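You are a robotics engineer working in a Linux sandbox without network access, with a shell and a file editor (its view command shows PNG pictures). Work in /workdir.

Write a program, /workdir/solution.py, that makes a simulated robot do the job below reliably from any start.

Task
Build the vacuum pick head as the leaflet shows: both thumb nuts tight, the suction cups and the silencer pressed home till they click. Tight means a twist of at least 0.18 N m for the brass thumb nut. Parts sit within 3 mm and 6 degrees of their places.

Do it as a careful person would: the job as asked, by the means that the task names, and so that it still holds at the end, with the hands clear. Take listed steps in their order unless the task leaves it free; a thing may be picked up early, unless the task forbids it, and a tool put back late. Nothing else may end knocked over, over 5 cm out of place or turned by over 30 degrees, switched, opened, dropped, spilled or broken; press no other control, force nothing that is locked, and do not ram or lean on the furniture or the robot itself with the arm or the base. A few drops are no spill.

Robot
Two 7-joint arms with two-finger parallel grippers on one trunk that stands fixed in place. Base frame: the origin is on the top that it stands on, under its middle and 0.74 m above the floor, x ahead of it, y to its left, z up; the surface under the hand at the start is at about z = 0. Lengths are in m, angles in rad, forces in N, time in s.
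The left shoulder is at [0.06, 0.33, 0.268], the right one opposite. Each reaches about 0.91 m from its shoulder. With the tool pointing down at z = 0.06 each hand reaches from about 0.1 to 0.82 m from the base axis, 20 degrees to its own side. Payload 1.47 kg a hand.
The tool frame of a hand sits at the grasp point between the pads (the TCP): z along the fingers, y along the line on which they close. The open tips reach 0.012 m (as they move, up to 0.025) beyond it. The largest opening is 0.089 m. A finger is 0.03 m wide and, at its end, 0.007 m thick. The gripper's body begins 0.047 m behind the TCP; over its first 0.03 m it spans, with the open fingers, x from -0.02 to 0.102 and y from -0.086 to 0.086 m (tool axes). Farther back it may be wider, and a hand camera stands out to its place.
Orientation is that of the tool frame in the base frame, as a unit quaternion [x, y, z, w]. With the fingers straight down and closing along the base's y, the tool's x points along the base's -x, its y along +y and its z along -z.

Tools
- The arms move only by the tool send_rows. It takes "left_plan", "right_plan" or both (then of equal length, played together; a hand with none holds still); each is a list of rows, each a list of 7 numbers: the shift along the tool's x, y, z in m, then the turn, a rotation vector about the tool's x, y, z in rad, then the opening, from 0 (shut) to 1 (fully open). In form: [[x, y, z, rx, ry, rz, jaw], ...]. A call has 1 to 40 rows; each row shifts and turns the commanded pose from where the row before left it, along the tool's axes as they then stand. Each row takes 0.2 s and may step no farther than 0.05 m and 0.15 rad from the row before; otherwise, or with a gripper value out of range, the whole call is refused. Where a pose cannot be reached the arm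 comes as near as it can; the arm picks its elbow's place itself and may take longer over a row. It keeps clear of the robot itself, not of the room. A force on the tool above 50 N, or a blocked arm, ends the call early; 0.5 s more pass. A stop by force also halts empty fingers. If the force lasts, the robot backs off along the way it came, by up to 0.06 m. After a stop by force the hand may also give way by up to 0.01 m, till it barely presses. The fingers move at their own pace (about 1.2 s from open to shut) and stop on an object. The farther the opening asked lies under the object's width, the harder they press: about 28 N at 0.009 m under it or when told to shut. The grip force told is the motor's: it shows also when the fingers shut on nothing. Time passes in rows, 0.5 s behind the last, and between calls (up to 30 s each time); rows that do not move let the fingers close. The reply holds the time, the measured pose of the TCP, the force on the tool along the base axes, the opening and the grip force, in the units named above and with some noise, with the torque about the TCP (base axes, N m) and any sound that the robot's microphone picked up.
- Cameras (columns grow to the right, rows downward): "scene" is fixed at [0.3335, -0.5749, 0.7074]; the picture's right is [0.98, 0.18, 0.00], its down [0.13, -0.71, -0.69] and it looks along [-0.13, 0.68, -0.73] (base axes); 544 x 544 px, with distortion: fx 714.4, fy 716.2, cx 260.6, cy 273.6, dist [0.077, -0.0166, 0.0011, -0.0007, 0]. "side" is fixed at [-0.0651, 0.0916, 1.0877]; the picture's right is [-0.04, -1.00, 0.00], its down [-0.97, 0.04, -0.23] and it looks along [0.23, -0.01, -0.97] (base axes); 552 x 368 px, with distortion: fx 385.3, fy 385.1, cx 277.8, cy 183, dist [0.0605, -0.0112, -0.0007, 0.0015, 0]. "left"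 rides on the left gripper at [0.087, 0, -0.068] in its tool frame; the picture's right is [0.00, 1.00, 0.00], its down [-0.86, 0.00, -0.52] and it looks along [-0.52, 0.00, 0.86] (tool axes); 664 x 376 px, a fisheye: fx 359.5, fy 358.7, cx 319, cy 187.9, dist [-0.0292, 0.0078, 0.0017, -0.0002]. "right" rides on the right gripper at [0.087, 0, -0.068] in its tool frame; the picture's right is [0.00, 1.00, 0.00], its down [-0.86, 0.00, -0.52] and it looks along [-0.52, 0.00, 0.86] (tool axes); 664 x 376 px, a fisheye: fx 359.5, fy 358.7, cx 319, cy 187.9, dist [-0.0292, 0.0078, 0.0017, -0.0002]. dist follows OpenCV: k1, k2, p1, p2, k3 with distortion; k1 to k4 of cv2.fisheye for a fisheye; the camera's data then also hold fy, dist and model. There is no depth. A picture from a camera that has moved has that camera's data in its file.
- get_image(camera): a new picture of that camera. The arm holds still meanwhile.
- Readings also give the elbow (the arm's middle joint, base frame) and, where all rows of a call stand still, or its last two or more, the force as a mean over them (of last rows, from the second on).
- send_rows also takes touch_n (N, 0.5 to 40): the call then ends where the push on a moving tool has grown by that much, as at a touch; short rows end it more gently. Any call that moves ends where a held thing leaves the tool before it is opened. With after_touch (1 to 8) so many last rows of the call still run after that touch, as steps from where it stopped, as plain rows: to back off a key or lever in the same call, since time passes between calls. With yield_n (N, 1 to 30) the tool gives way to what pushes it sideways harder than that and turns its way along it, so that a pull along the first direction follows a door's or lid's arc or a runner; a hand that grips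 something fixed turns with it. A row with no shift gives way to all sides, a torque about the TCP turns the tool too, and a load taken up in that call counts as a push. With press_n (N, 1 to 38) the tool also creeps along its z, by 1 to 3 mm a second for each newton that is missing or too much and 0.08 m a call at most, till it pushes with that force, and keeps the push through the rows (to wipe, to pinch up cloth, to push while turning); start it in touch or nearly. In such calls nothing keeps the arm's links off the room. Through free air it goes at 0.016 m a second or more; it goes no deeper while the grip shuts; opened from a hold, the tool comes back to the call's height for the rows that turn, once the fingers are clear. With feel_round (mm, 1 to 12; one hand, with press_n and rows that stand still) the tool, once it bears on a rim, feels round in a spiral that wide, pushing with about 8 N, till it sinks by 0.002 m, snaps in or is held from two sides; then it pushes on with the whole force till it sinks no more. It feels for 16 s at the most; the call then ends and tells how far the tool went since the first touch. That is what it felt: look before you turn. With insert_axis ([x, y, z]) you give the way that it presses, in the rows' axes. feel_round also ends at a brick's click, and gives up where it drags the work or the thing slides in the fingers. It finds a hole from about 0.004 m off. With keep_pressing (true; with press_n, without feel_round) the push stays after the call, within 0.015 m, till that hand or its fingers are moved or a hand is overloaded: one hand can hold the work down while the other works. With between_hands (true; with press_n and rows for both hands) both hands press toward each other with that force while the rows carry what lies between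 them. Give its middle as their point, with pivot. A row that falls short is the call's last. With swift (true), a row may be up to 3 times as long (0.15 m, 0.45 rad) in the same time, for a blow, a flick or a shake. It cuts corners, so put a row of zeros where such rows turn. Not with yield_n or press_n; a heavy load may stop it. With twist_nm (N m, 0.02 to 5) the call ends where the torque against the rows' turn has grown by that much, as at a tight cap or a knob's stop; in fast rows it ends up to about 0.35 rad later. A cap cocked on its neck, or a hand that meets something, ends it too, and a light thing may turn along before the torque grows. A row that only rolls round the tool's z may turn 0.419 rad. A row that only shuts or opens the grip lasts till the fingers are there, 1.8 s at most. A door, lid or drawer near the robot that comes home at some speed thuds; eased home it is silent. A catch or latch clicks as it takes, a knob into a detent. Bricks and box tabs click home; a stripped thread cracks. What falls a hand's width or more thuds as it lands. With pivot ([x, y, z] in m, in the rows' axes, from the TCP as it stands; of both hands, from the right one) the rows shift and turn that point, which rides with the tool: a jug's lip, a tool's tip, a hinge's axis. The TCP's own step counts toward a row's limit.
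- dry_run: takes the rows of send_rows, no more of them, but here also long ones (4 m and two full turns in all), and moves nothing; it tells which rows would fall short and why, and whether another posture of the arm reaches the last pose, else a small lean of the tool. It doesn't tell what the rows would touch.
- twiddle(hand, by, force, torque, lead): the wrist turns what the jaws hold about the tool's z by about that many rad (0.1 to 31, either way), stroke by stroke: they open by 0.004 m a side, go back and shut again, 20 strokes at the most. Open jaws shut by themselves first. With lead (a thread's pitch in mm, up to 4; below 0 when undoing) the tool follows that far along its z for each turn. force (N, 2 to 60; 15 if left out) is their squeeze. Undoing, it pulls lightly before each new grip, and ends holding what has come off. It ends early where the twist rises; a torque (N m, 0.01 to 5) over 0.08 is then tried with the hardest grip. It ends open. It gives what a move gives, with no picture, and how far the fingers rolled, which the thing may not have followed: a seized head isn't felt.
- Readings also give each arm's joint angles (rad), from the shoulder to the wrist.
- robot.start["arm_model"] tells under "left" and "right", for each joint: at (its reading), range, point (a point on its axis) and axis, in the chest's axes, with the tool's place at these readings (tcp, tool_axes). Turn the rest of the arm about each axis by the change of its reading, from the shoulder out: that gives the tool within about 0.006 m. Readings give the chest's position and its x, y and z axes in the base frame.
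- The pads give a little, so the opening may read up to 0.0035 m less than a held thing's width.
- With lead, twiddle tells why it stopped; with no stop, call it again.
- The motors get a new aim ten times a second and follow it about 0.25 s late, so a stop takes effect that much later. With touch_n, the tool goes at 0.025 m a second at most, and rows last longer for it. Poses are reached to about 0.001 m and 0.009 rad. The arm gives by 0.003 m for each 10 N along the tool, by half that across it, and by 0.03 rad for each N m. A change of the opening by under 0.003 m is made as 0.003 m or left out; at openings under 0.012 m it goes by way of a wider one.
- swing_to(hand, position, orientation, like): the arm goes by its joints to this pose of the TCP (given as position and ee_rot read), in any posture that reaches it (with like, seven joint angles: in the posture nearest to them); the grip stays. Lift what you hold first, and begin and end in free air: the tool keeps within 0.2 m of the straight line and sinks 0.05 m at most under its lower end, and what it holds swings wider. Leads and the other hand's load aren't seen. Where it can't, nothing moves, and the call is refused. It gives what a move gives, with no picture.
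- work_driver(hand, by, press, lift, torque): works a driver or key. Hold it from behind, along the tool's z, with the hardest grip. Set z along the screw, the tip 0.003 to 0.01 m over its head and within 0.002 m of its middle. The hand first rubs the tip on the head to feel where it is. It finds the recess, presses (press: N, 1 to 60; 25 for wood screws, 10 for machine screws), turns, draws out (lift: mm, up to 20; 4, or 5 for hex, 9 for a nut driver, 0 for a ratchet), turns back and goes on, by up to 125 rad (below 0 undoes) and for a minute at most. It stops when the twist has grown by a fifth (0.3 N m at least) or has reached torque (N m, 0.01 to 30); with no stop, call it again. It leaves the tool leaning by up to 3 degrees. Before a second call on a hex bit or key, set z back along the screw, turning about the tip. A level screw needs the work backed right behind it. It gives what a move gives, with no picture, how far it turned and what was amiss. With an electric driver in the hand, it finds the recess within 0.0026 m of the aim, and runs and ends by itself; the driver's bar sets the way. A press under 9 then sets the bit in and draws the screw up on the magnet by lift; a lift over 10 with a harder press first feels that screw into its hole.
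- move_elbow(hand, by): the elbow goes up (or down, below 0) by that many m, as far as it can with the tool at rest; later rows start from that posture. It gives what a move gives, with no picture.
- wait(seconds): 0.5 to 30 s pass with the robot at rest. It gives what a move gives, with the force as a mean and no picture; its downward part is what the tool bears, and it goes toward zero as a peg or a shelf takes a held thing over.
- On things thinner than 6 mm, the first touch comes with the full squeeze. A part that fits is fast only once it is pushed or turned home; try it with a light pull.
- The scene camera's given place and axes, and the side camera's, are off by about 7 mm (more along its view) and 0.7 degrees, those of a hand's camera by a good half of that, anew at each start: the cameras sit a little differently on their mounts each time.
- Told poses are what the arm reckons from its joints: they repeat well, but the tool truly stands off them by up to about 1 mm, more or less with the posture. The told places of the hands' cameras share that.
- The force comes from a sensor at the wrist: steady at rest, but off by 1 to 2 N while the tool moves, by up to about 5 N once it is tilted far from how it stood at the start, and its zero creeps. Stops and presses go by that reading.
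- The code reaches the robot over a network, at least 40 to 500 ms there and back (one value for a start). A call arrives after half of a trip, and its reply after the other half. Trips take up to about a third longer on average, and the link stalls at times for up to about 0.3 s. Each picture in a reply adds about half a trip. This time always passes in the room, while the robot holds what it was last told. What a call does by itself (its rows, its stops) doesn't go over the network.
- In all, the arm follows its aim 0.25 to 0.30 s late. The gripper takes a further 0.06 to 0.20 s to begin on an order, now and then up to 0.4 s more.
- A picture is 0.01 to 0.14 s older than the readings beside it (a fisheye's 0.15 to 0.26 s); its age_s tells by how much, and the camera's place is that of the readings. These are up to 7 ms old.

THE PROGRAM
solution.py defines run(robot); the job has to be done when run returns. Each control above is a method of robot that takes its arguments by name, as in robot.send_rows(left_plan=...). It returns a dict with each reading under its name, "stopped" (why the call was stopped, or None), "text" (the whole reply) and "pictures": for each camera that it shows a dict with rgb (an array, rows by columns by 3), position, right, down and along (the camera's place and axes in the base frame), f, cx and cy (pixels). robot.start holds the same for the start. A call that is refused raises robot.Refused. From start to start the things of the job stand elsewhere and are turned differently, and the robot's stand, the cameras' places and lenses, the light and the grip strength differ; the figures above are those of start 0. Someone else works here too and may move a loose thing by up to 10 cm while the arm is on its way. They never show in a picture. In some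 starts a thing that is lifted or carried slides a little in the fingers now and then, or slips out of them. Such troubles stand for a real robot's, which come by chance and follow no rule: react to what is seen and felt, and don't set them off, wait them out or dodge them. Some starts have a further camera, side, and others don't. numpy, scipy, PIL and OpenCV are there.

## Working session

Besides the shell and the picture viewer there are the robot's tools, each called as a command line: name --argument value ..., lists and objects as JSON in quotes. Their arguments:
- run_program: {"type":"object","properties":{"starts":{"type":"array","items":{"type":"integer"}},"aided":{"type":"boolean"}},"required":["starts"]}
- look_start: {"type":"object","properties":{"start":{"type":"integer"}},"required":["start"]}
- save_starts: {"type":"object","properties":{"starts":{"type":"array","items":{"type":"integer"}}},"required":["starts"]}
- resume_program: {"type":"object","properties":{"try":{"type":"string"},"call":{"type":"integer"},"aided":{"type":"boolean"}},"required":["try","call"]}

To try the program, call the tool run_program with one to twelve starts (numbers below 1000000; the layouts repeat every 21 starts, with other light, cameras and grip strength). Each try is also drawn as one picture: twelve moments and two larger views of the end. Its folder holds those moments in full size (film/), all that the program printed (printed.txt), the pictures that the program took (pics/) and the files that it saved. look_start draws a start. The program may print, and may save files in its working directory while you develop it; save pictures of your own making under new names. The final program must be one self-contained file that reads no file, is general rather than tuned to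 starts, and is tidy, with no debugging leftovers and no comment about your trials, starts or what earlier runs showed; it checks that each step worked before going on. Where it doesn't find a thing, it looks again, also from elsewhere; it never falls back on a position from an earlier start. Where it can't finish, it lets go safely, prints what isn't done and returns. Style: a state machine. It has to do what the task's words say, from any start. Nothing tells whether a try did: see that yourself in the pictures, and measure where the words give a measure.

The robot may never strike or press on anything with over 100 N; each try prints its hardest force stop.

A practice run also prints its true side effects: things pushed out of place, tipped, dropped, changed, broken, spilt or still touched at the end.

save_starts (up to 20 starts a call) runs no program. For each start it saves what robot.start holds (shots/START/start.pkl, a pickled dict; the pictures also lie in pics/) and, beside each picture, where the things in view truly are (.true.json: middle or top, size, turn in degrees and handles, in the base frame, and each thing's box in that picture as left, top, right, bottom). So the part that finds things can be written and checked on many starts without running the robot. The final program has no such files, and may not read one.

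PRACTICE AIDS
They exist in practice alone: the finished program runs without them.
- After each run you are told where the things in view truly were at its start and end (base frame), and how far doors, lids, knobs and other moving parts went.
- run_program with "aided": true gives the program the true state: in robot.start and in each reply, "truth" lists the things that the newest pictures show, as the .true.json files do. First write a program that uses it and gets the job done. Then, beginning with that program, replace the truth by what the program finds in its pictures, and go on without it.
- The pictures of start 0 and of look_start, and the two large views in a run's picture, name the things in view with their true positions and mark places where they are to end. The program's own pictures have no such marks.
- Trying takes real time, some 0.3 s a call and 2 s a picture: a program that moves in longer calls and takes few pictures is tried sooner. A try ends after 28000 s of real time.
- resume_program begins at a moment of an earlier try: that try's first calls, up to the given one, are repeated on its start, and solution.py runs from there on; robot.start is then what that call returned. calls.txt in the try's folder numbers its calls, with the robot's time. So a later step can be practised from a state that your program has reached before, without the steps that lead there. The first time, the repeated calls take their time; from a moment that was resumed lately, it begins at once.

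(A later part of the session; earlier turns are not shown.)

```bash
cd /workdir && ls dev tmp | head -120 && wc -l dev/*.py
```

```text
dev:
a_head.py
b_things.py
c_sight.py
d_plan.py
e1.py
e2.py
e3.py
e4.py
e5.py
e_arms.py
f_job.py
x_drop.py
x_lift.py
x_post.py
x_survey.py
xlib.py
z_log.py

tmp:
D0.pkl
D1.pkl
ba.py
ba0.pkl
ba2.py
caps.py
col.py
e1.py
e2.py
e3.py
ed.py
gold.pkl
l2.py
lay.py
lib.py
m.png
m1.png
m2.png
map.png
mont.py
mounts.pkl
o0
o1
o1.txt
o2.txt
old_exp.py
old_head.py
ov.py
probe.pkl
r1.txt
r2.txt
res.py
s.py
sh.py
smoke.py
stuck_0_3.pkl
stuck_0_3.png
stuck_19_1.pkl
stuck_19_1.png
t1.py
t10.py
t11.py
t12.py
t13.py
t14.py
t15.py
t16.py
t17.py
t2.py
t20.py
t21.py
t22.py
t23.py
t3.py
t30.py
t31.py
t32.py
t33.py
t34.py
t35.py
t36.py
t4.py
t40.py
t41.py
t42.py
t43.py
t44.py
t45.py
t46.py
t47.py
t48.py
t49.py
t5.py
t50.py
t51.py
t52.py
t53.py
t54.py
t55.py
t56.py
t57.py
t58.py
t59.py
t6.py
t60.py
t61.py
t62.py
t63.py
t64.py
t65.py
t66.py
t67.py
t7.py
t8.py
t9.py
ticket0
ticket1
ticket2
ticket3
ticket4
   229 dev/a_head.py
   284 dev/b_things.py
   595 dev/c_sight.py
   556 dev/d_plan.py
    34 dev/e1.py
    12 dev/e2.py
    38 dev/e3.py
    39 dev/e4.py
   122 dev/e5.py
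   155 dev/e_arms.py
   431 dev/f_job.py
    30 dev/x_drop.py
    13 dev/x_lift.py
    32 dev/x_post.py
    35 dev/x_survey.py
    69 dev/xlib.py
    69 dev/z_log.py
  2743 total
```

```bash
cd /workdir && cat dev/d_plan.py
```

```text
# ------------------------------------------------------------ planning ways

FIXED_BEADS = np.vstack([POST_BEADS, base_beads("left"), base_beads("right")])
COLUMNS = [Thing(COLUMN, flat(*base_of(hand))) for hand in HANDS] + [Thing(POST, np.eye(4))]
NO_LOAD = np.zeros((0, 4))
ROOMY, HIGH = 0.02, 0.33


def parked(hand):
    return around_base(hand, 0.38, rad(-130), 0.4)


def arm_beads(hand, joints):
    """Spheres that cover an arm and its hand."""
    tool, links = arm_at(hand, joints)
    return np.vstack([links, place_beads(tool, BODY_BEADS), place_beads(tool, finger_beads(WIDEST / 2))])


class Space:
    """What one arm has to keep clear of: the table, some things and the rest of the robot."""

    def __init__(self, hand, things, other_joints):
        self.hand, self.solids = hand, Solids.of(things + COLUMNS)
        robot = np.vstack([FIXED_BEADS, arm_beads(OTHER[hand], other_joints) + [0, 0, 0, 0.012]])
        self.tree, self.radii = cKDTree(robot[:, :3]), np.r_[robot[:, 3], 0]

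    def room(self, points, enough):
        """Distance of points from the things and from the rest of the robot."""
        far, index = self.tree.query(points, 2, distance_upper_bound=enough + 0.05)
        return np.minimum(self.solids.distance(points, enough), np.min(far - self.radii[index], axis=-1))

    def gap(self, joints, opening, load=NO_LOAD, low=False):
        """The room to spare for each set of joint angles; with low, the fingers may be at the table."""
        tools, links = arm_at(self.hand, joints)
        groups = [(place_beads(tools, np.vstack([finger_beads(opening), load])), 0.001, 0.004),
                  (place_beads(tools, BODY_BEADS), 0.007, 0.015), (links[:, BEAD_LINK > 2], 0.022, 0.022)]
        gaps = [np.full(len(tools), ROOMY)]
        for spheres, from_things, from_robot in groups:
            centres, radii = spheres[..., :3], spheres[..., 3]
            enough = radii.max() + from_things + ROOMY
            gaps.append(np.min(self.solids.distance(centres, enough) - radii, axis=1) - from_things)
            far, index = self.tree.query(centres, 2, distance_upper_bound=enough + 0.05)
            gaps.append(np.min(np.min(far - self.radii[index], axis=2) - radii, axis=1) - from_robot)
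            if not low or spheres is not groups[0][0]:
                gaps.append(np.min(centres[..., 2] - radii, axis=1) - from_things)
        ends = groups[0][0][:, ::4] + [0, 0, 0, 0.013]
        front = np.concatenate([ends, groups[1][0], links[:, BEAD_LINK == 6]], axis=1)[:, :, None]
        back = links[:, None, np.isin(BEAD_LINK, (1, 2))]
        apart = np.linalg.norm(front[..., :3] - back[..., :3], axis=-1) - front[..., 3] - back[..., 3]
        return np.min(gaps + [apart.min(axis=(1, 2)) - 0.015], axis=0)

    def free(self, start, end, opening, load, margin):
        """Whether a swing keeps its distance; near its ends it need be no roomier than they are."""
        count = int(np.abs(end - start).max() / 0.06) + 3
        way = np.linspace(start, end, count)
        gaps = self.gap(way, opening, load)
        steps = np.linalg.norm(np.diff(arm_at(self.hand, way)[0][:, :3, 3], axis=0), axis=1)
        gone = np.r_[0, np.cumsum(steps)]
        needed = np.minimum(gaps[0] + 0.1 * gone, max(gaps[-1], 0) + 0.1 * (gone[-1] - gone))
        return np.all(gaps >= np.minimum(needed, margin) - 0.002)

    def route(self, start, goal, opening, load=NO_LOAD):
        """The quickest chain of swings from joint angles to a tool pose, as joint angles; a load is kept low."""
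        stops = []
        for tool in (arm_at(self.hand, start)[0], goal):
            outward = np.r_[tool[:2, 3] - base_of(self.hand), 0]
            inward = unit(outward) * np.clip(np.linalg.norm(outward), 0.3, 0.45) - outward
            stops += [shifted(tool, pull * inward + max(rise, 0) * UP)
                      for pull, rise in ((0, 0.07), (1, 0.07), (0, HIGH - tool[2, 3]), (1, HIGH - tool[2, 3]))]
        for heading in rad([-100, -50, 0, 45, 85]):
            stops += [around_base(self.hand, 0.33, heading, HIGH)]
            stops += [around_base(self.hand, radius, heading, 0.15) @ about(2, turn)
                      for radius, turn in ((0.33, 0), (0.22, np.pi / 2), (0.22, -np.pi / 2)) if len(load)]
        joints, room = posture(self.hand, np.array([goal] + stops))
        nodes = np.vstack([joints[0], start, joints[1:][room[1:] > 0]])
        falls = 10 * bool(len(load)) * np.maximum(arm_at(self.hand, nodes)[0][:, 2, 3] - 0.15, 0)
        for margin in (ROOMY, 0.01, 0.003):
            queue, done = [(0.0, 0.0, [1])], set()
            while queue:
                _, spent, chain = heapq.heappop(queue)
                last = chain[-1]
                if last in done or (done and not self.free(nodes[chain[-2]], nodes[last], opening, load, margin)):
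                    continue
                if last == 0:
                    return [piece for a, b in zip(chain, chain[1:]) for piece in self.pieces(nodes[a], nodes[b])]
                done.add(last)
                for n in set(range(len(nodes))) - done:
                    cost = spent + 1 + falls[n] + np.abs(nodes[n] - nodes[last]).max()
                    heapq.heappush(queue, (cost + np.abs(nodes[n] - nodes[0]).max() + (n > 0), cost, chain + [n]))
        raise Trouble("there is no free way for the arm")

    def pieces(self, start, end):
        """A swing, halved till each piece stays near its straight line."""
        points = arm_at(self.hand, np.linspace(start, end, 13))[0][:, :3, 3]
        bulge = np.linalg.norm(points - np.linspace(points[0], points[-1], 13), axis=1).max()
        if bulge < 0.16 and points[:, 2].min() > min(points[0, 2], points[-1, 2]) - 0.035:
            return [end]
        return self.pieces(start, (start + end) / 2) + self.pieces((start + end) / 2, end)


# --------------------------------------------------------- planning errands

YAWS = rad(np.arange(0, 360, 15))
HALF_TURNS = about(2, [0, np.pi])
LEANS = rad([0, 15, -15, 30, -30, 45, 60])
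RISE, BACK = 0.045, 0.04  # the hand hovers so far above its work, and so far back along the fingers
LIFT = 0.02               # a part leaves and meets the table straight up and down over this height
SKIM = 0.004              # and is drawn out from under something at this one
NEAR = 0.03               # parts nearer to each other than this may hinder the fingers
PLAY = 0.016              # the open fingers stand so much wider than a part
SHIFTS = {FILTER: [0.028, 0.052], GASKET: [0.028, 0.055, 0.095], PLATE: [0.012]}  # of grasps from the middle
STEEP = rad(24)           # a flat part that leans more would roll up between the fingers
NUT_TIP = 7 / 6           # quarter turns from upright at which an overturned nut drops onto its rim
SPOTS = np.dstack(np.mgrid[-0.1:0.62:0.02, -0.84:0.85:0.02, 0:1][:, :, :, 0]).reshape(-1, 3)


def withdrawn(tool, rise=RISE, back=BACK):
    return shifted(tool @ lifted(-back), rise * UP)


def alike(one, other):
    """Whether two tool poses are so near that what was seen from one holds for the other."""
    change = inverse(one) @ other
    return np.linalg.norm(change[:3, 3]) < 0.03 and np.linalg.norm(turn_of(change)) < 0.4


def lowest_corner(tool, width):
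    """Height of the lowest corner of fingers that are shut on a width."""
    x, y, z, height = np.moveaxis(tool[..., 2, :], -1, 0)
    return height + tip(width) * z - HALF_FINGER * abs(x) - (width / 2 + 0.007) * abs(y)


def above(tool, width, level):
    """A tool pose, raised if need be till fingers that are shut on a width are above a level."""
    return shifted(tool, np.maximum(level - lowest_corner(tool, width), 0)[..., None] * UP)


def grasp(kind, lean, x, level):
    """The tool's pose over a stance, with the fingers' lowest corner at x and at a level."""
    return tool_at((x, 0, level), 0, lean) @ pose((np.copysign(HALF_FINGER, lean), 0, -tip(kind.width)))


def tipping_grasp(kind):
    """The grasp on a lying part with which its far end can be stood on the table."""
    return grasp(kind, rad(60), kind.top / 2 - 0.0165, 0.001)


def centred_grasp(kind, lean, shift, level, waist):
    rise, slope = max(waist - level, 0.002), np.tan(abs(lean)) + 1e-9
    ahead = min(rise / slope, 2 * HALF_FINGER / np.cos(lean) - rise * slope)
    return grasp(kind, lean, shift - np.copysign(1, lean) * (ahead - rise * slope) / 2, level)


def upright_grasp(kind):
    return centred_grasp(kind, 0.0, 0.0, max(kind.levels[0], 0.0), kind.waist)


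def grasps(thing):
    """The ways to take a thing, the best first: a cost, an opening and the tool's pose over its stance."""
    if aslant(thing, STEEP):
        return []
    kind, quarters = thing.kind, attitude(thing) * thing.kind.round
    levels, waist = ([0.001], kind.width / 2) if quarters == 1 else (kind.levels, kind.waist)
    levels = levels[:1] if quarters else levels
    shifts = [0] + [side * shift for shift in SHIFTS.get(kind, []) for side in (1, -1)]
    out = [(2 * abs(lean) + 0.4 * n + 15 * abs(shift), centred_grasp(kind, lean, shift, level, waist))
           for lean in LEANS for n, level in enumerate(levels) for shift in shifts]
    if quarters == 1 or (quarters and kind is not NUT):
        out.append((0.0, resting(kind, quarters) @ inverse(resting(kind, 1)) @ tipping_grasp(kind)))
    return sorted(((cost + toll, kind.width + play, tool) for cost, tool in out
                   for toll, play in ((0, PLAY), (0.6, 0.007))), key=lambda way: way[0])


def spins_of(kind):
    return about(2, YAWS) if kind.round else HALF_TURNS


def frames_at(points, yaws):
    return shifted(np.tile(about(2, yaws), (len(points), 1, 1)), np.repeat(points, len(yaws), axis=0))


def apart(thing, other):
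    spheres = place_beads(other.frame, other.beads())
    return np.min(Solids.of([thing]).distance(spheres[:, :3]) - spheres[:, 3])


def escape(thing):
    """The shift that brings a thing out from under the bulge of an arm's base."""
    spheres = place_beads(thing.frame, thing.beads())
    away = spheres[:, :2] - base_of("left" if thing.middle[1] > 0 else "right")
    lacking = COLUMN.width / 2 + 0.012 + spheres[:, 3] - np.linalg.norm(away, axis=1)
    return np.r_[unit(away[np.argmax(lacking)]) * max(lacking.max(), 0), 0]


def spread(frames, costs, count, step):
    """The indices of the cheapest frames that differ from each other."""
    costs, out = np.array(costs, float), []
    while len(out) < count and np.isfinite(costs).any():
        out.append(np.argmin(costs))
        unlike = (frames - frames[out[-1]])[:, :2] * [0.1, 0, 0, 1]
        costs[np.linalg.norm(unlike, axis=(1, 2)) < step] = np.inf
    return out


@dataclass
class Errand:
    """One part to be taken by one hand to its seat or, with no seat, to a free spot."""
    hand: str
    thing: Thing
    opening: float
    pick: np.ndarray            # the tool's pose as it grips
    hold: np.ndarray            # the part's frame in the tool's; None if it is dragged under the shut fingers
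    target: np.ndarray = None   # the part's frame where it is left
    seat: Seat = None
    cost: float = 0.0

    @property
    def place(self):
        return self.target @ inverse(self.hold)


class Planner:
    """Chooses errands and places to look from, by what is known of the table."""

    def __init__(self, world, arm):
        self.world, self.arm = world, arm
        self.failures = []  # hands and tool poses that have let it down
        self.tried = []     # spots on which parts have been left on the way to the present seat
        self.daring = 0.0   # by how much the safety margins may be cut where nothing else will do
        self.bed = None     # the manifold's frame, once that has been found fit for the work

    def space(self, hand, things):
        walls = [Thing(WALL, flat(easel.middle[0] + np.copysign(0.135, easel.middle[0]), 0))
                 for easel in self.world.of_kind(EASEL)]
        return Space(hand, things + walls, posture(OTHER[hand], parked(OTHER[hand]))[0])

    def toll(self, space, way, opening, load=NO_LOAD):
        """What it costs to bring the hand to each of some poses, the first stack of a way; inf if it can't."""
        tools = way[0]
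        costs, snug = np.zeros(len(tools)), np.zeros(len(tools))
        for stage in way:
            live = np.flatnonzero(np.isfinite(costs))
            joints, room = posture(space.hand, stage[live])
            costs[live[room <= 0]] = np.inf
            live, joints, room = live[room > 0], joints[room > 0], room[room > 0]
            if not len(live):
                return costs
            gap = space.gap(joints, opening, load, low=True)
            snug[live] = np.max([snug[live], 1.5 - 375 * gap, 0.3 - 20 * gap, 1 - 8 * room], axis=0)
            costs[live[gap < -self.daring]] = np.inf
        if space.hand == self.arm.hand:
            costs[live] += 0.2 * np.minimum(np.abs(joints - self.arm.joints).max(axis=1) ** 0.5 * 2, 4)
        else:
            costs += 1.5
        grudge = sum(np.maximum(1 - np.linalg.norm((tools - failed)[:, :3] * [.07, 0, .07, 1], axis=(1, 2)) / 0.06, 0)
                     for hand, failed in self.failures if hand == space.hand)
        costs += np.where(grudge < 1.7, 3.0 * grudge, np.inf)
        overhang = -self.world.inland(place_beads(tools, BODY_BEADS)).min(axis=1)
        return costs + snug + 20 * np.maximum(overhang, 0)

    def work_toll(self, space, tools, kind, opening, seat=None, slide=0.0):
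        """The same for poses in which the fingers take or leave a part, on a seat or elsewhere."""
        costs, live = np.full(len(tools), np.inf), lowest_corner(tools, kind.width) > -0.002
        if seat:
            tools = above(tools, kind.width, MANIFOLD.top + 0.002)
            live &= lean_of(tools) < (0.06 if kind is NUT else 0.6)
        if live.any():
            tools, rise = tools[live], RISE if seat else LIFT
            way = [withdrawn(tools, 0, back) for back in (0, BACK / 2, BACK)]
            way += [shifted(tools, slide + rise * UP), withdrawn(tools)]
            costs[live] = self.toll(space, way, opening, finger_beads(kind.width))
        return costs

    def picks(self, thing, hand, opening, over):
        """Errands that take a thing in one grasp: the best, or one for each hold that comes of it."""
        spins = HALF_TURNS if attitude(thing) == 1 else spins_of(thing.kind)
        floor = 0.0003 if thing in self.world.things else MANIFOLD.top + 0.002
        tools = above(stance(thing) @ spins @ over, thing.kind.width, floor)
        holds = inverse(tools) @ (thing.frame if spins is HALF_TURNS else
                                  stance(thing) @ spins @ resting(thing.kind, attitude(thing)))
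        if (Solids([(thing.kind, holds[0])]).distance(BODY_BEADS[:, :3]) - BODY_BEADS[:, 3]).min() < 0.004:
            return []
        space, slide = self.space(hand, self.world.without(thing)), escape(thing)
        costs = self.work_toll(space, tools, thing.kind, opening, slide=slide)
        live = np.isfinite(costs)
< truncated lines 288-322 >
...le, from 0 (not at all) to 1."""
        space = self.space(hand, self.world.of_kind(EASEL))
        radius = np.linalg.norm(points[..., :2] - base_of(hand), axis=-1)
        room = np.minimum(*(space.room(points * [1, 1, 0] + z * UP, 0.13) for z in (0.12, 0.22)))
        return np.clip(np.min([(radius - .21) / .06, (.71 - radius) / .1, (room - .05) / .08], axis=0), 0, 1)

    def clearance(self, kind, frames, things):
        """The free room round a kind in each of some frames on the table."""
        half = kind.half_length - kind.width / 2
        points = carry(frames, np.vstack([beads((-half, 0, z), (half, 0, z), 0, 0.035)[:, :3] for z in (0.008, 0.04)]))
        room = np.minimum(self.space(HANDS[0], things).room(points, 0.08), self.world.inland(points) - 0.02)
        return room.min(axis=-1) - kind.width / 2

    def free_targets(self, thing, hand, bed, shunned=None):
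        """Frames with costs where a hand may leave a part, handy for its seat on a manifold in the frame bed."""
        kind, others, spins = thing.kind, self.world.without(thing), spins_of(thing.kind)
        place = carry(bed, (next((seat.x for seat in SEATS if seat.kind is kind), 0), 0, 0))
        wanted = {taker: self.ease(taker, place) + 0.001 for taker in HANDS}
        worth = self.ease(hand, SPOTS) * np.max([self.ease(taker, SPOTS) * wanted[taker] for taker in HANDS], axis=0)
        yaws = YAWS[:1 if kind.round else 12]
        frames, worth = frames_at(SPOTS[worth > 0], yaws), np.repeat(worth[worth > 0], len(yaws))
        room = self.clearance(kind, frames, others + [Thing(MANIFOLD, bed)] * (kind is not MANIFOLD))
        if shunned:
            room *= self.clearance(kind, frames, [shunned]) > NEAR + 0.005
        costs = (np.where(room > 0.006, 40 * np.maximum(0.04 - room, 0), np.inf) - np.log(worth)
                 + 2 * np.linalg.norm(frames[:, :3, 3] - thing.middle, axis=1))
        costs += sum(2 * (np.linalg.norm(frames[:, :2, 3] - spot[:2], axis=1) < 0.04) for spot in self.tried)
        chosen = spread(frames, costs, 7, 0.07)
        frames, costs = (frames[chosen, None] @ spins).reshape(-1, 4, 4), np.repeat(costs[chosen], len(spins))

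        def onward(over):
            return np.array([self.work_toll(self.space(taker, others), frames @ over, kind, kind.width + PLAY)
                             for taker in HANDS])

        taking = onward(upright_grasp(kind)) - np.log([[wanted[taker]] for taker in HANDS])
        upright = costs + np.repeat(taking.reshape(2, -1, len(spins)).min(axis=(0, 2)), len(spins))
        if aslant(thing):
            return frames @ inverse(stance(thing)) @ thing.frame, upright
        if not attitude(thing):
            return frames, upright
        lying = costs + 4 + onward(HALF_TURNS[1] @ tipping_grasp(kind)).min(axis=0)
        tips = (0, NUT_TIP if kind is NUT and attitude(thing) == 2 else 1, 2)
        return (np.vstack([frames @ resting(kind, quarters) for quarters in tips[:attitude(thing) + 1]]),
                np.concatenate([upright, lying, costs + 14][:attitude(thing) + 1]))

    def put_aside(self, thing, bed, shunned=None):
        """An errand that takes a part to a free spot, or else makes room round it; None if there is none."""
        for part in self.riders(thing) or [thing] + self.neighbours(thing):
            shun = shunned if part is thing else thing
            errand = not self.riders(part) and self.errand(part, lambda hand: self.free_targets(part, hand, bed, shun))
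            if errand:
                return errand
        return None

    def shift_any(self, things, bed, shunned=None):
        """An errand that puts one of some things aside or, as a last resort, drags it; None if there is none."""
        lifts = (self.put_aside(thing, bed, shunned) for thing in things)
        drags = (self.dragging(part) for thing in things for part in self.riders(thing) + [thing])
        return next(filter(None, itertools.chain(lifts, drags)), None)

    def dragging(self, thing):
        """An errand that drags a part toward free room under the shut fingers, or None."""
        others, ways = self.world.without(thing), circle(0, 0.05, 0, 16)
        level = np.tile(flat(*thing.middle[:2], yaw_of(thing.frame)), (len(ways), 1, 1))
        rooms = sum(self.clearance(thing.kind, shifted(level, share * ways), others) for share in (0.2, 0.5, 1))
        spheres = place_beads(thing.frame, thing.beads())
        tools, errands = [], []
        for share in [0] if thing.kind.round else [0, 0.8, -0.8]:
            point = thing.middle + share * thing.kind.half_length * thing.frame[:3, 0]
            near = spheres[np.linalg.norm(spheres[:, :2] - point[:2], axis=1) < 0.03]
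            point[2] = np.max(near[:, 2] + near[:, 3])
            tools += [above(tool_at(point, YAWS + yaw_of(thing.frame), lean) @ lifted(-tip(0)), 0.0, point[2])
                      for lean in LEANS]
        tools = np.vstack(tools)
        for n, hand in itertools.product(np.argsort(-rooms)[:3], HANDS):
            stages = [tools, shifted(tools, ways[n]), withdrawn(tools, RISE, 0), withdrawn(tools)]
            costs = self.toll(self.space(hand, others), stages, 0.0) + 2 * lean_of(tools) - 40 * rooms[n]
            costs += 20 * np.linalg.norm(tools[:, :3, 3] - thing.middle, axis=1)
            costs += 4 * np.abs(tools[:, :3, 1] @ thing.frame[:3, 0])
            errands.append(Errand(hand, thing, 0.03, tools[np.argmin(costs)], None, shifted(thing.frame, ways[n]),
                                  cost=costs.min()))
        return min((errand for errand in errands if errand.cost < np.inf), key=lambda errand: errand.cost, default=None)

    def neighbours(self, thing):
        """The parts so near to a thing that they may be in the way of the fingers, the nearest first."""
        near = [other for other in self.world.loose(thing) if apart(thing, other) < NEAR]
        return sorted(near, key=lambda other: apart(thing, other))

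    def riders(self, thing):
        """The parts that lie on a thing, or in its way out."""
        drawn = replace(thing, frame=shifted(thing.frame, escape(thing)))
        return [other for other in self.world.loose(thing)
                if (other.middle[2] > thing.middle[2] + 0.004 and apart(thing, other) < 0.002)
                or apart(drawn, other) < min(apart(thing, other), 0) - 0.002]

    def beds(self, manifold, seats):
        """Frames in which the manifold could be worked on, the best first; its present one may be among them."""
        loose = self.world.loose(manifold)
        fixed = self.world.without(manifold, *loose)
        frames = frames_at(SPOTS[np.max([self.ease(hand, SPOTS) for hand in HANDS], axis=0) > 0], YAWS)
        room = self.clearance(MANIFOLD, frames, fixed)
        frames, room = np.vstack([manifold.frame[None], frames[room > 0.008]]), np.r_[1, room[room > 0.008]]
        eases = {x: np.array([self.ease(hand, carry(frames, (x, 0, 0))) for hand in HANDS])
                 for x in {0.0} | {seat.x for seat in seats}}

        def handling(thing, x):
            radii = np.linalg.norm(thing.middle[:2] - [base_of(hand) for hand in HANDS], axis=1)
            handed_over = 4.0 * (abs(radii - 0.46) > 0.28)[:, None]
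            return np.min(np.where(eases[x] > 0, 1.5 * (1 - eases[x]), np.inf) + handed_over, axis=0)

        costs = 4 + handling(manifold, 0.0) + 2 * np.linalg.norm(frames[:, :3, 3] - manifold.middle, axis=1)
        costs += 60 * np.maximum(0.035 - room, 0)
        for thing in loose:
            spheres = place_beads(thing.frame, thing.beads())[::3 if thing.kind is GASKET else 1]
            local = np.abs((spheres[:, :3] - frames[:, None, :3, 3]) @ frames[:, :3, :2]) - [.137, .024]
            room = np.min(np.linalg.norm(np.maximum(local, 0), axis=-1) - spheres[:, 3], axis=1)
            costs += np.where(room < 0.012, 4.5, 50 * np.maximum(0.035 - room, 0))
        costs[0] = 0
        for seat in seats:
            parts = self.world.of_kind(seat.kind) or [manifold]
            costs += handling(parts[SEATS.index(seat) % len(parts)], seat.x)
        return (frames[n] for n in spread(frames, costs, 16, 0.05) if self.workable(frames[n], seats, fixed))

    def workable(self, frame, seats, things):
        """Whether some hand can put a part on each of these seats of a manifold in this frame."""
        for seat in seats:
            built = Thing(MANIFOLD, frame, fitted={done: done.place for done in SEATS[:SEATS.index(seat)]})
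            tools, opening = frame @ seat.place @ spins_of(seat.kind) @ upright_grasp(seat.kind), seat.kind.width + PLAY
            if all(np.isinf(self.work_toll(self.space(hand, things + [built]), tools, seat.kind, opening, seat).min())
                   for hand in HANDS):
                return False
        return True

    def next_errand(self, manifold, seats):
        """What to do next toward filling some seats; None if nothing can be done."""
        if self.bed is None or np.abs(self.bed - manifold.frame).max() > 0.03:
            return self.bedding(manifold, seats)
        errand = self.toward(seats[0], manifold)
        self.bed = self.bed if errand else None
        return errand

    def bedding(self, manifold, seats):
        """The next errand toward a good place for the manifold or, if it lies in one, toward the first seat."""
        beds = []
        for frame in self.beds(manifold, seats):
            if np.array_equal(frame, manifold.frame):
                self.bed = frame
                return self.toward(seats[0], manifold)
            beds.append(frame)
            in_way = [thing for thing in self.world.loose(manifold) if apart(Thing(MANIFOLD, frame), thing) < 0.012]
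            in_way += self.riders(manifold)
            errand = (self.put_aside(in_way[0], frame) if in_way
                      else self.errand(manifold, lambda hand: (frame[None], 0.0)))
            if errand:
                return errand
        return self.shift_any([manifold], beds[0]) if beds else None

    def toward(self, seat, manifold):
        """The next errand toward filling a seat, or toward finishing the part that is on it."""
        def to_seat(part):
            return self.errand(part, lambda hand: (manifold.frame @ seat.place @ spins_of(seat.kind), 0.0), seat)

        parts = sorted(self.world.of_kind(seat.kind), key=lambda part: distance(part.frame, self.arm.tool))
        errands = []
        if seat in manifold.fitted:
            place, parts = manifold.fitted.pop(seat), []
            errands = [to_seat(Thing(seat.kind, manifold.frame @ place, fresh=manifold.fresh))]
            manifold.fitted[seat] = place
        in_way = self.riders(manifold)
        for part in [] if in_way else parts:
            if not (attitude(part) or aslant(part) or self.riders(part)):
                errands.append(to_seat(part))
                if errands[-1] and errands[-1].hand == self.arm.hand and errands[-1].cost < 4:
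                    break
        if any(errands):
            return min(filter(None, errands), key=lambda errand: errand.cost)
        if not in_way and not self.workable(manifold.frame, [seat], self.world.without(manifold)):
            in_way, parts = self.neighbours(manifold), []
        return self.shift_any(in_way or parts, manifold.frame, manifold)

    def renewed(self, errand, manifold):
        """An errand whose part is in the hand, with its target checked or chosen anew."""
        errand, seat, options = replace(errand, cost=0.0), errand.seat, []
        if seat and manifold and not self.riders(manifold):
            options = [self.deliver(errand, manifold.frame @ seat.place @ spins_of(seat.kind), 0.0, seat)]
        elif not seat and errand.target is not None:
            spot = stance(Thing(errand.thing.kind, errand.target))
            if self.clearance(errand.thing.kind, spot, self.world.things) > 0.003:
                options = [self.deliver(errand, errand.target[None], 0.0)]
        if not options or np.isinf(options[0].cost):
            bed = manifold.frame if manifold else errand.thing.frame
            options = [self.deliver(errand, *self.free_targets(errand.thing, errand.hand, bed))]
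        if np.isinf(options[0].cost):
            raise Trouble(f"there is no place to leave the {errand.thing.kind.name}")
        return options[0]

    def lookout(self, errand):
        """The pose from which to look at a target: to one side of it if the part would hide it."""
        hover = withdrawn(errand.place)
        if errand.thing.kind.round:
            return hover
        tools = hover @ pose([(0, 0.076, 0), (0, -0.076, 0), (0, 0, 0)])
        load = place_beads(errand.hold, errand.thing.beads())
        space = self.space(errand.hand, self.world.things)
        return tools[np.argmin(self.toll(space, [tools], errand.thing.kind.width, load) + [0, 0, 10])]

    def vantage(self, point, distance):
        """A hand and a tool pose from which its camera has a clear view of a point; None if there is none."""
        tools = np.vstack([tool_at(point, YAWS, lean) @ lifted(-distance) for lean in rad([0, 20, -20, 40])])
        eyes, costs = carry(tools, MOUNT[:3, 3]), []
        for hand in HANDS:
            space = self.space(hand, self.world.things)
            hidden = space.room(np.linspace(eyes, 0.8 * point + 0.2 * eyes, 8), 0.02).min(axis=0) < 0.005
            costs.append(self.toll(space, [tools], WIDEST) + np.where(hidden, np.inf, 2 * lean_of(tools)))
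        hand, best = np.unravel_index(np.argmin(costs), np.shape(costs))
        return (HANDS[hand], tools[best]) if np.isfinite(costs[hand][best]) else None

    def leads(self, kind):
        """Points at which a missing kind may be found, each with the distance to look from."""
        world = self.world
        centre = world.lost_at.get(kind, self.arm.tool[:3, 3])
        points = SPOTS[(world.inland(SPOTS) > 0.01) & (self.space(self.arm.hand, world.of_kind(EASEL)).room(SPOTS, 0.02) > 0.01)]
        points = points[np.argsort(np.linalg.norm(points - centre, axis=1))][::3] + 0.01 * UP
        suspects = [thing for thing in world.loose() if kind.round and thing.kind.round and thing.seen_from > 0.3]
        suspects.sort(key=lambda thing: (thing.kind.colour != kind.colour, -thing.seen_from))
        return ([(centre, 0.2)] * (kind in world.lost_at) + [(thing.middle, 0.11) for thing in suspects]
                + [(point, far) for far in (0.26, 0.15) for point in points])

    def stroke(self, arm, opening):
        """The wrist's angles between which the hand can roll where it stands."""
        angles = np.arange(-2.8, 2.81, 0.1)
        joints = np.c_[np.tile(arm.joints[:6], (len(angles), 1)), SIDE[arm.hand] * angles]
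        blocked = angles[self.space(arm.hand, self.world.things).gap(joints, opening) < 0.001]
        return (min(arm.wrist, max(blocked[blocked < arm.wrist], default=-2.9) + 0.1),
                max(arm.wrist, min(blocked[blocked > arm.wrist], default=2.9) - 0.1))
```

```bash
cd /workdir && sed -n 280,328p dev/d_plan.py
```

```text
        tools = above(stance(thing) @ spins @ over, thing.kind.width, floor)
        holds = inverse(tools) @ (thing.frame if spins is HALF_TURNS else
                                  stance(thing) @ spins @ resting(thing.kind, attitude(thing)))
        if (Solids([(thing.kind, holds[0])]).distance(BODY_BEADS[:, :3]) - BODY_BEADS[:, 3]).min() < 0.004:
            return []
        space, slide = self.space(hand, self.world.without(thing)), escape(thing)
        costs = self.work_toll(space, tools, thing.kind, opening, slide=slide)
        live = np.isfinite(costs)
        if live.any() and min(apart(column, thing) for column in COLUMNS) < 0.05:
            laden = self.toll(space, [withdrawn(shifted(tools[live], slide))], thing.kind.width,
                              place_beads(holds[0], thing.beads()))
            costs[live] = np.maximum(costs[live], laden)
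        return [Errand(hand, thing, opening, tools[n], holds[n], cost=costs[n])
                for n in np.argsort(costs)[:2 if spins is HALF_TURNS else 1] if np.isfinite(costs[n])]

    def deliver(self, errand, targets, costs, seat=None):
        """An errand completed by the cheapest of some targets; its cost is inf if its hold allows none."""
        if not len(targets):
            return replace(errand, cost=np.inf)
        space, kind = self.space(errand.hand, self.world.without(errand.thing)), errand.thing.kind
        if not (seat or kind.round):  # fingers that reach below a flat part let it go a little above the table
            drops = np.clip(-lowest_corner(targets @ inverse(errand.hold), kind.width) - 0.001, 0, 0.007)
            targets, costs = shifted(targets, drops[:, None] * UP), costs + 200 * drops
        costs = costs + self.work_toll(space, targets @ inverse(errand.hold), kind, errand.opening, seat)
        return replace(errand, target=targets[np.argmin(costs)], seat=seat, cost=errand.cost + costs.min())

    def errand(self, thing, offer, seat=None):
        """The cheapest errand that brings a thing to a target that is on offer for its hand, or None."""
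        best, limit, offer = None, np.inf, functools.cache(offer)
        for cost, opening, over in grasps(thing):
            if seat and abs(over[0, 3]) > 0.045:
                continue
            for hand in sorted(HANDS, key=lambda hand: hand != self.arm.hand):
                least = cost + (0.5 if hand == self.arm.hand else 3.0)
                for pick in self.picks(thing, hand, opening, over) if least < limit else []:
                    if cost + pick.cost + np.min(offer(hand)[1], initial=np.inf) < limit:
                        errand = self.deliver(replace(pick, cost=cost + pick.cost), *offer(hand), seat)
                        if errand.cost < limit:
                            best, limit = errand, errand.cost
        return best

    def ease(self, hand, points):
        """How freely an upright hand works at some points of the table, from 0 (not at all) to 1."""
        space = self.space(hand, self.world.of_kind(EASEL))
        radius = np.linalg.norm(points[..., :2] - base_of(hand), axis=-1)
        room = np.minimum(*(space.room(points * [1, 1, 0] + z * UP, 0.13) for z in (0.12, 0.22)))
        return np.clip(np.min([(radius - .21) / .06, (.71 - radius) / .1, (room - .05) / .08], axis=0), 0, 1)

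    def clearance(self, kind, frames, things):
```

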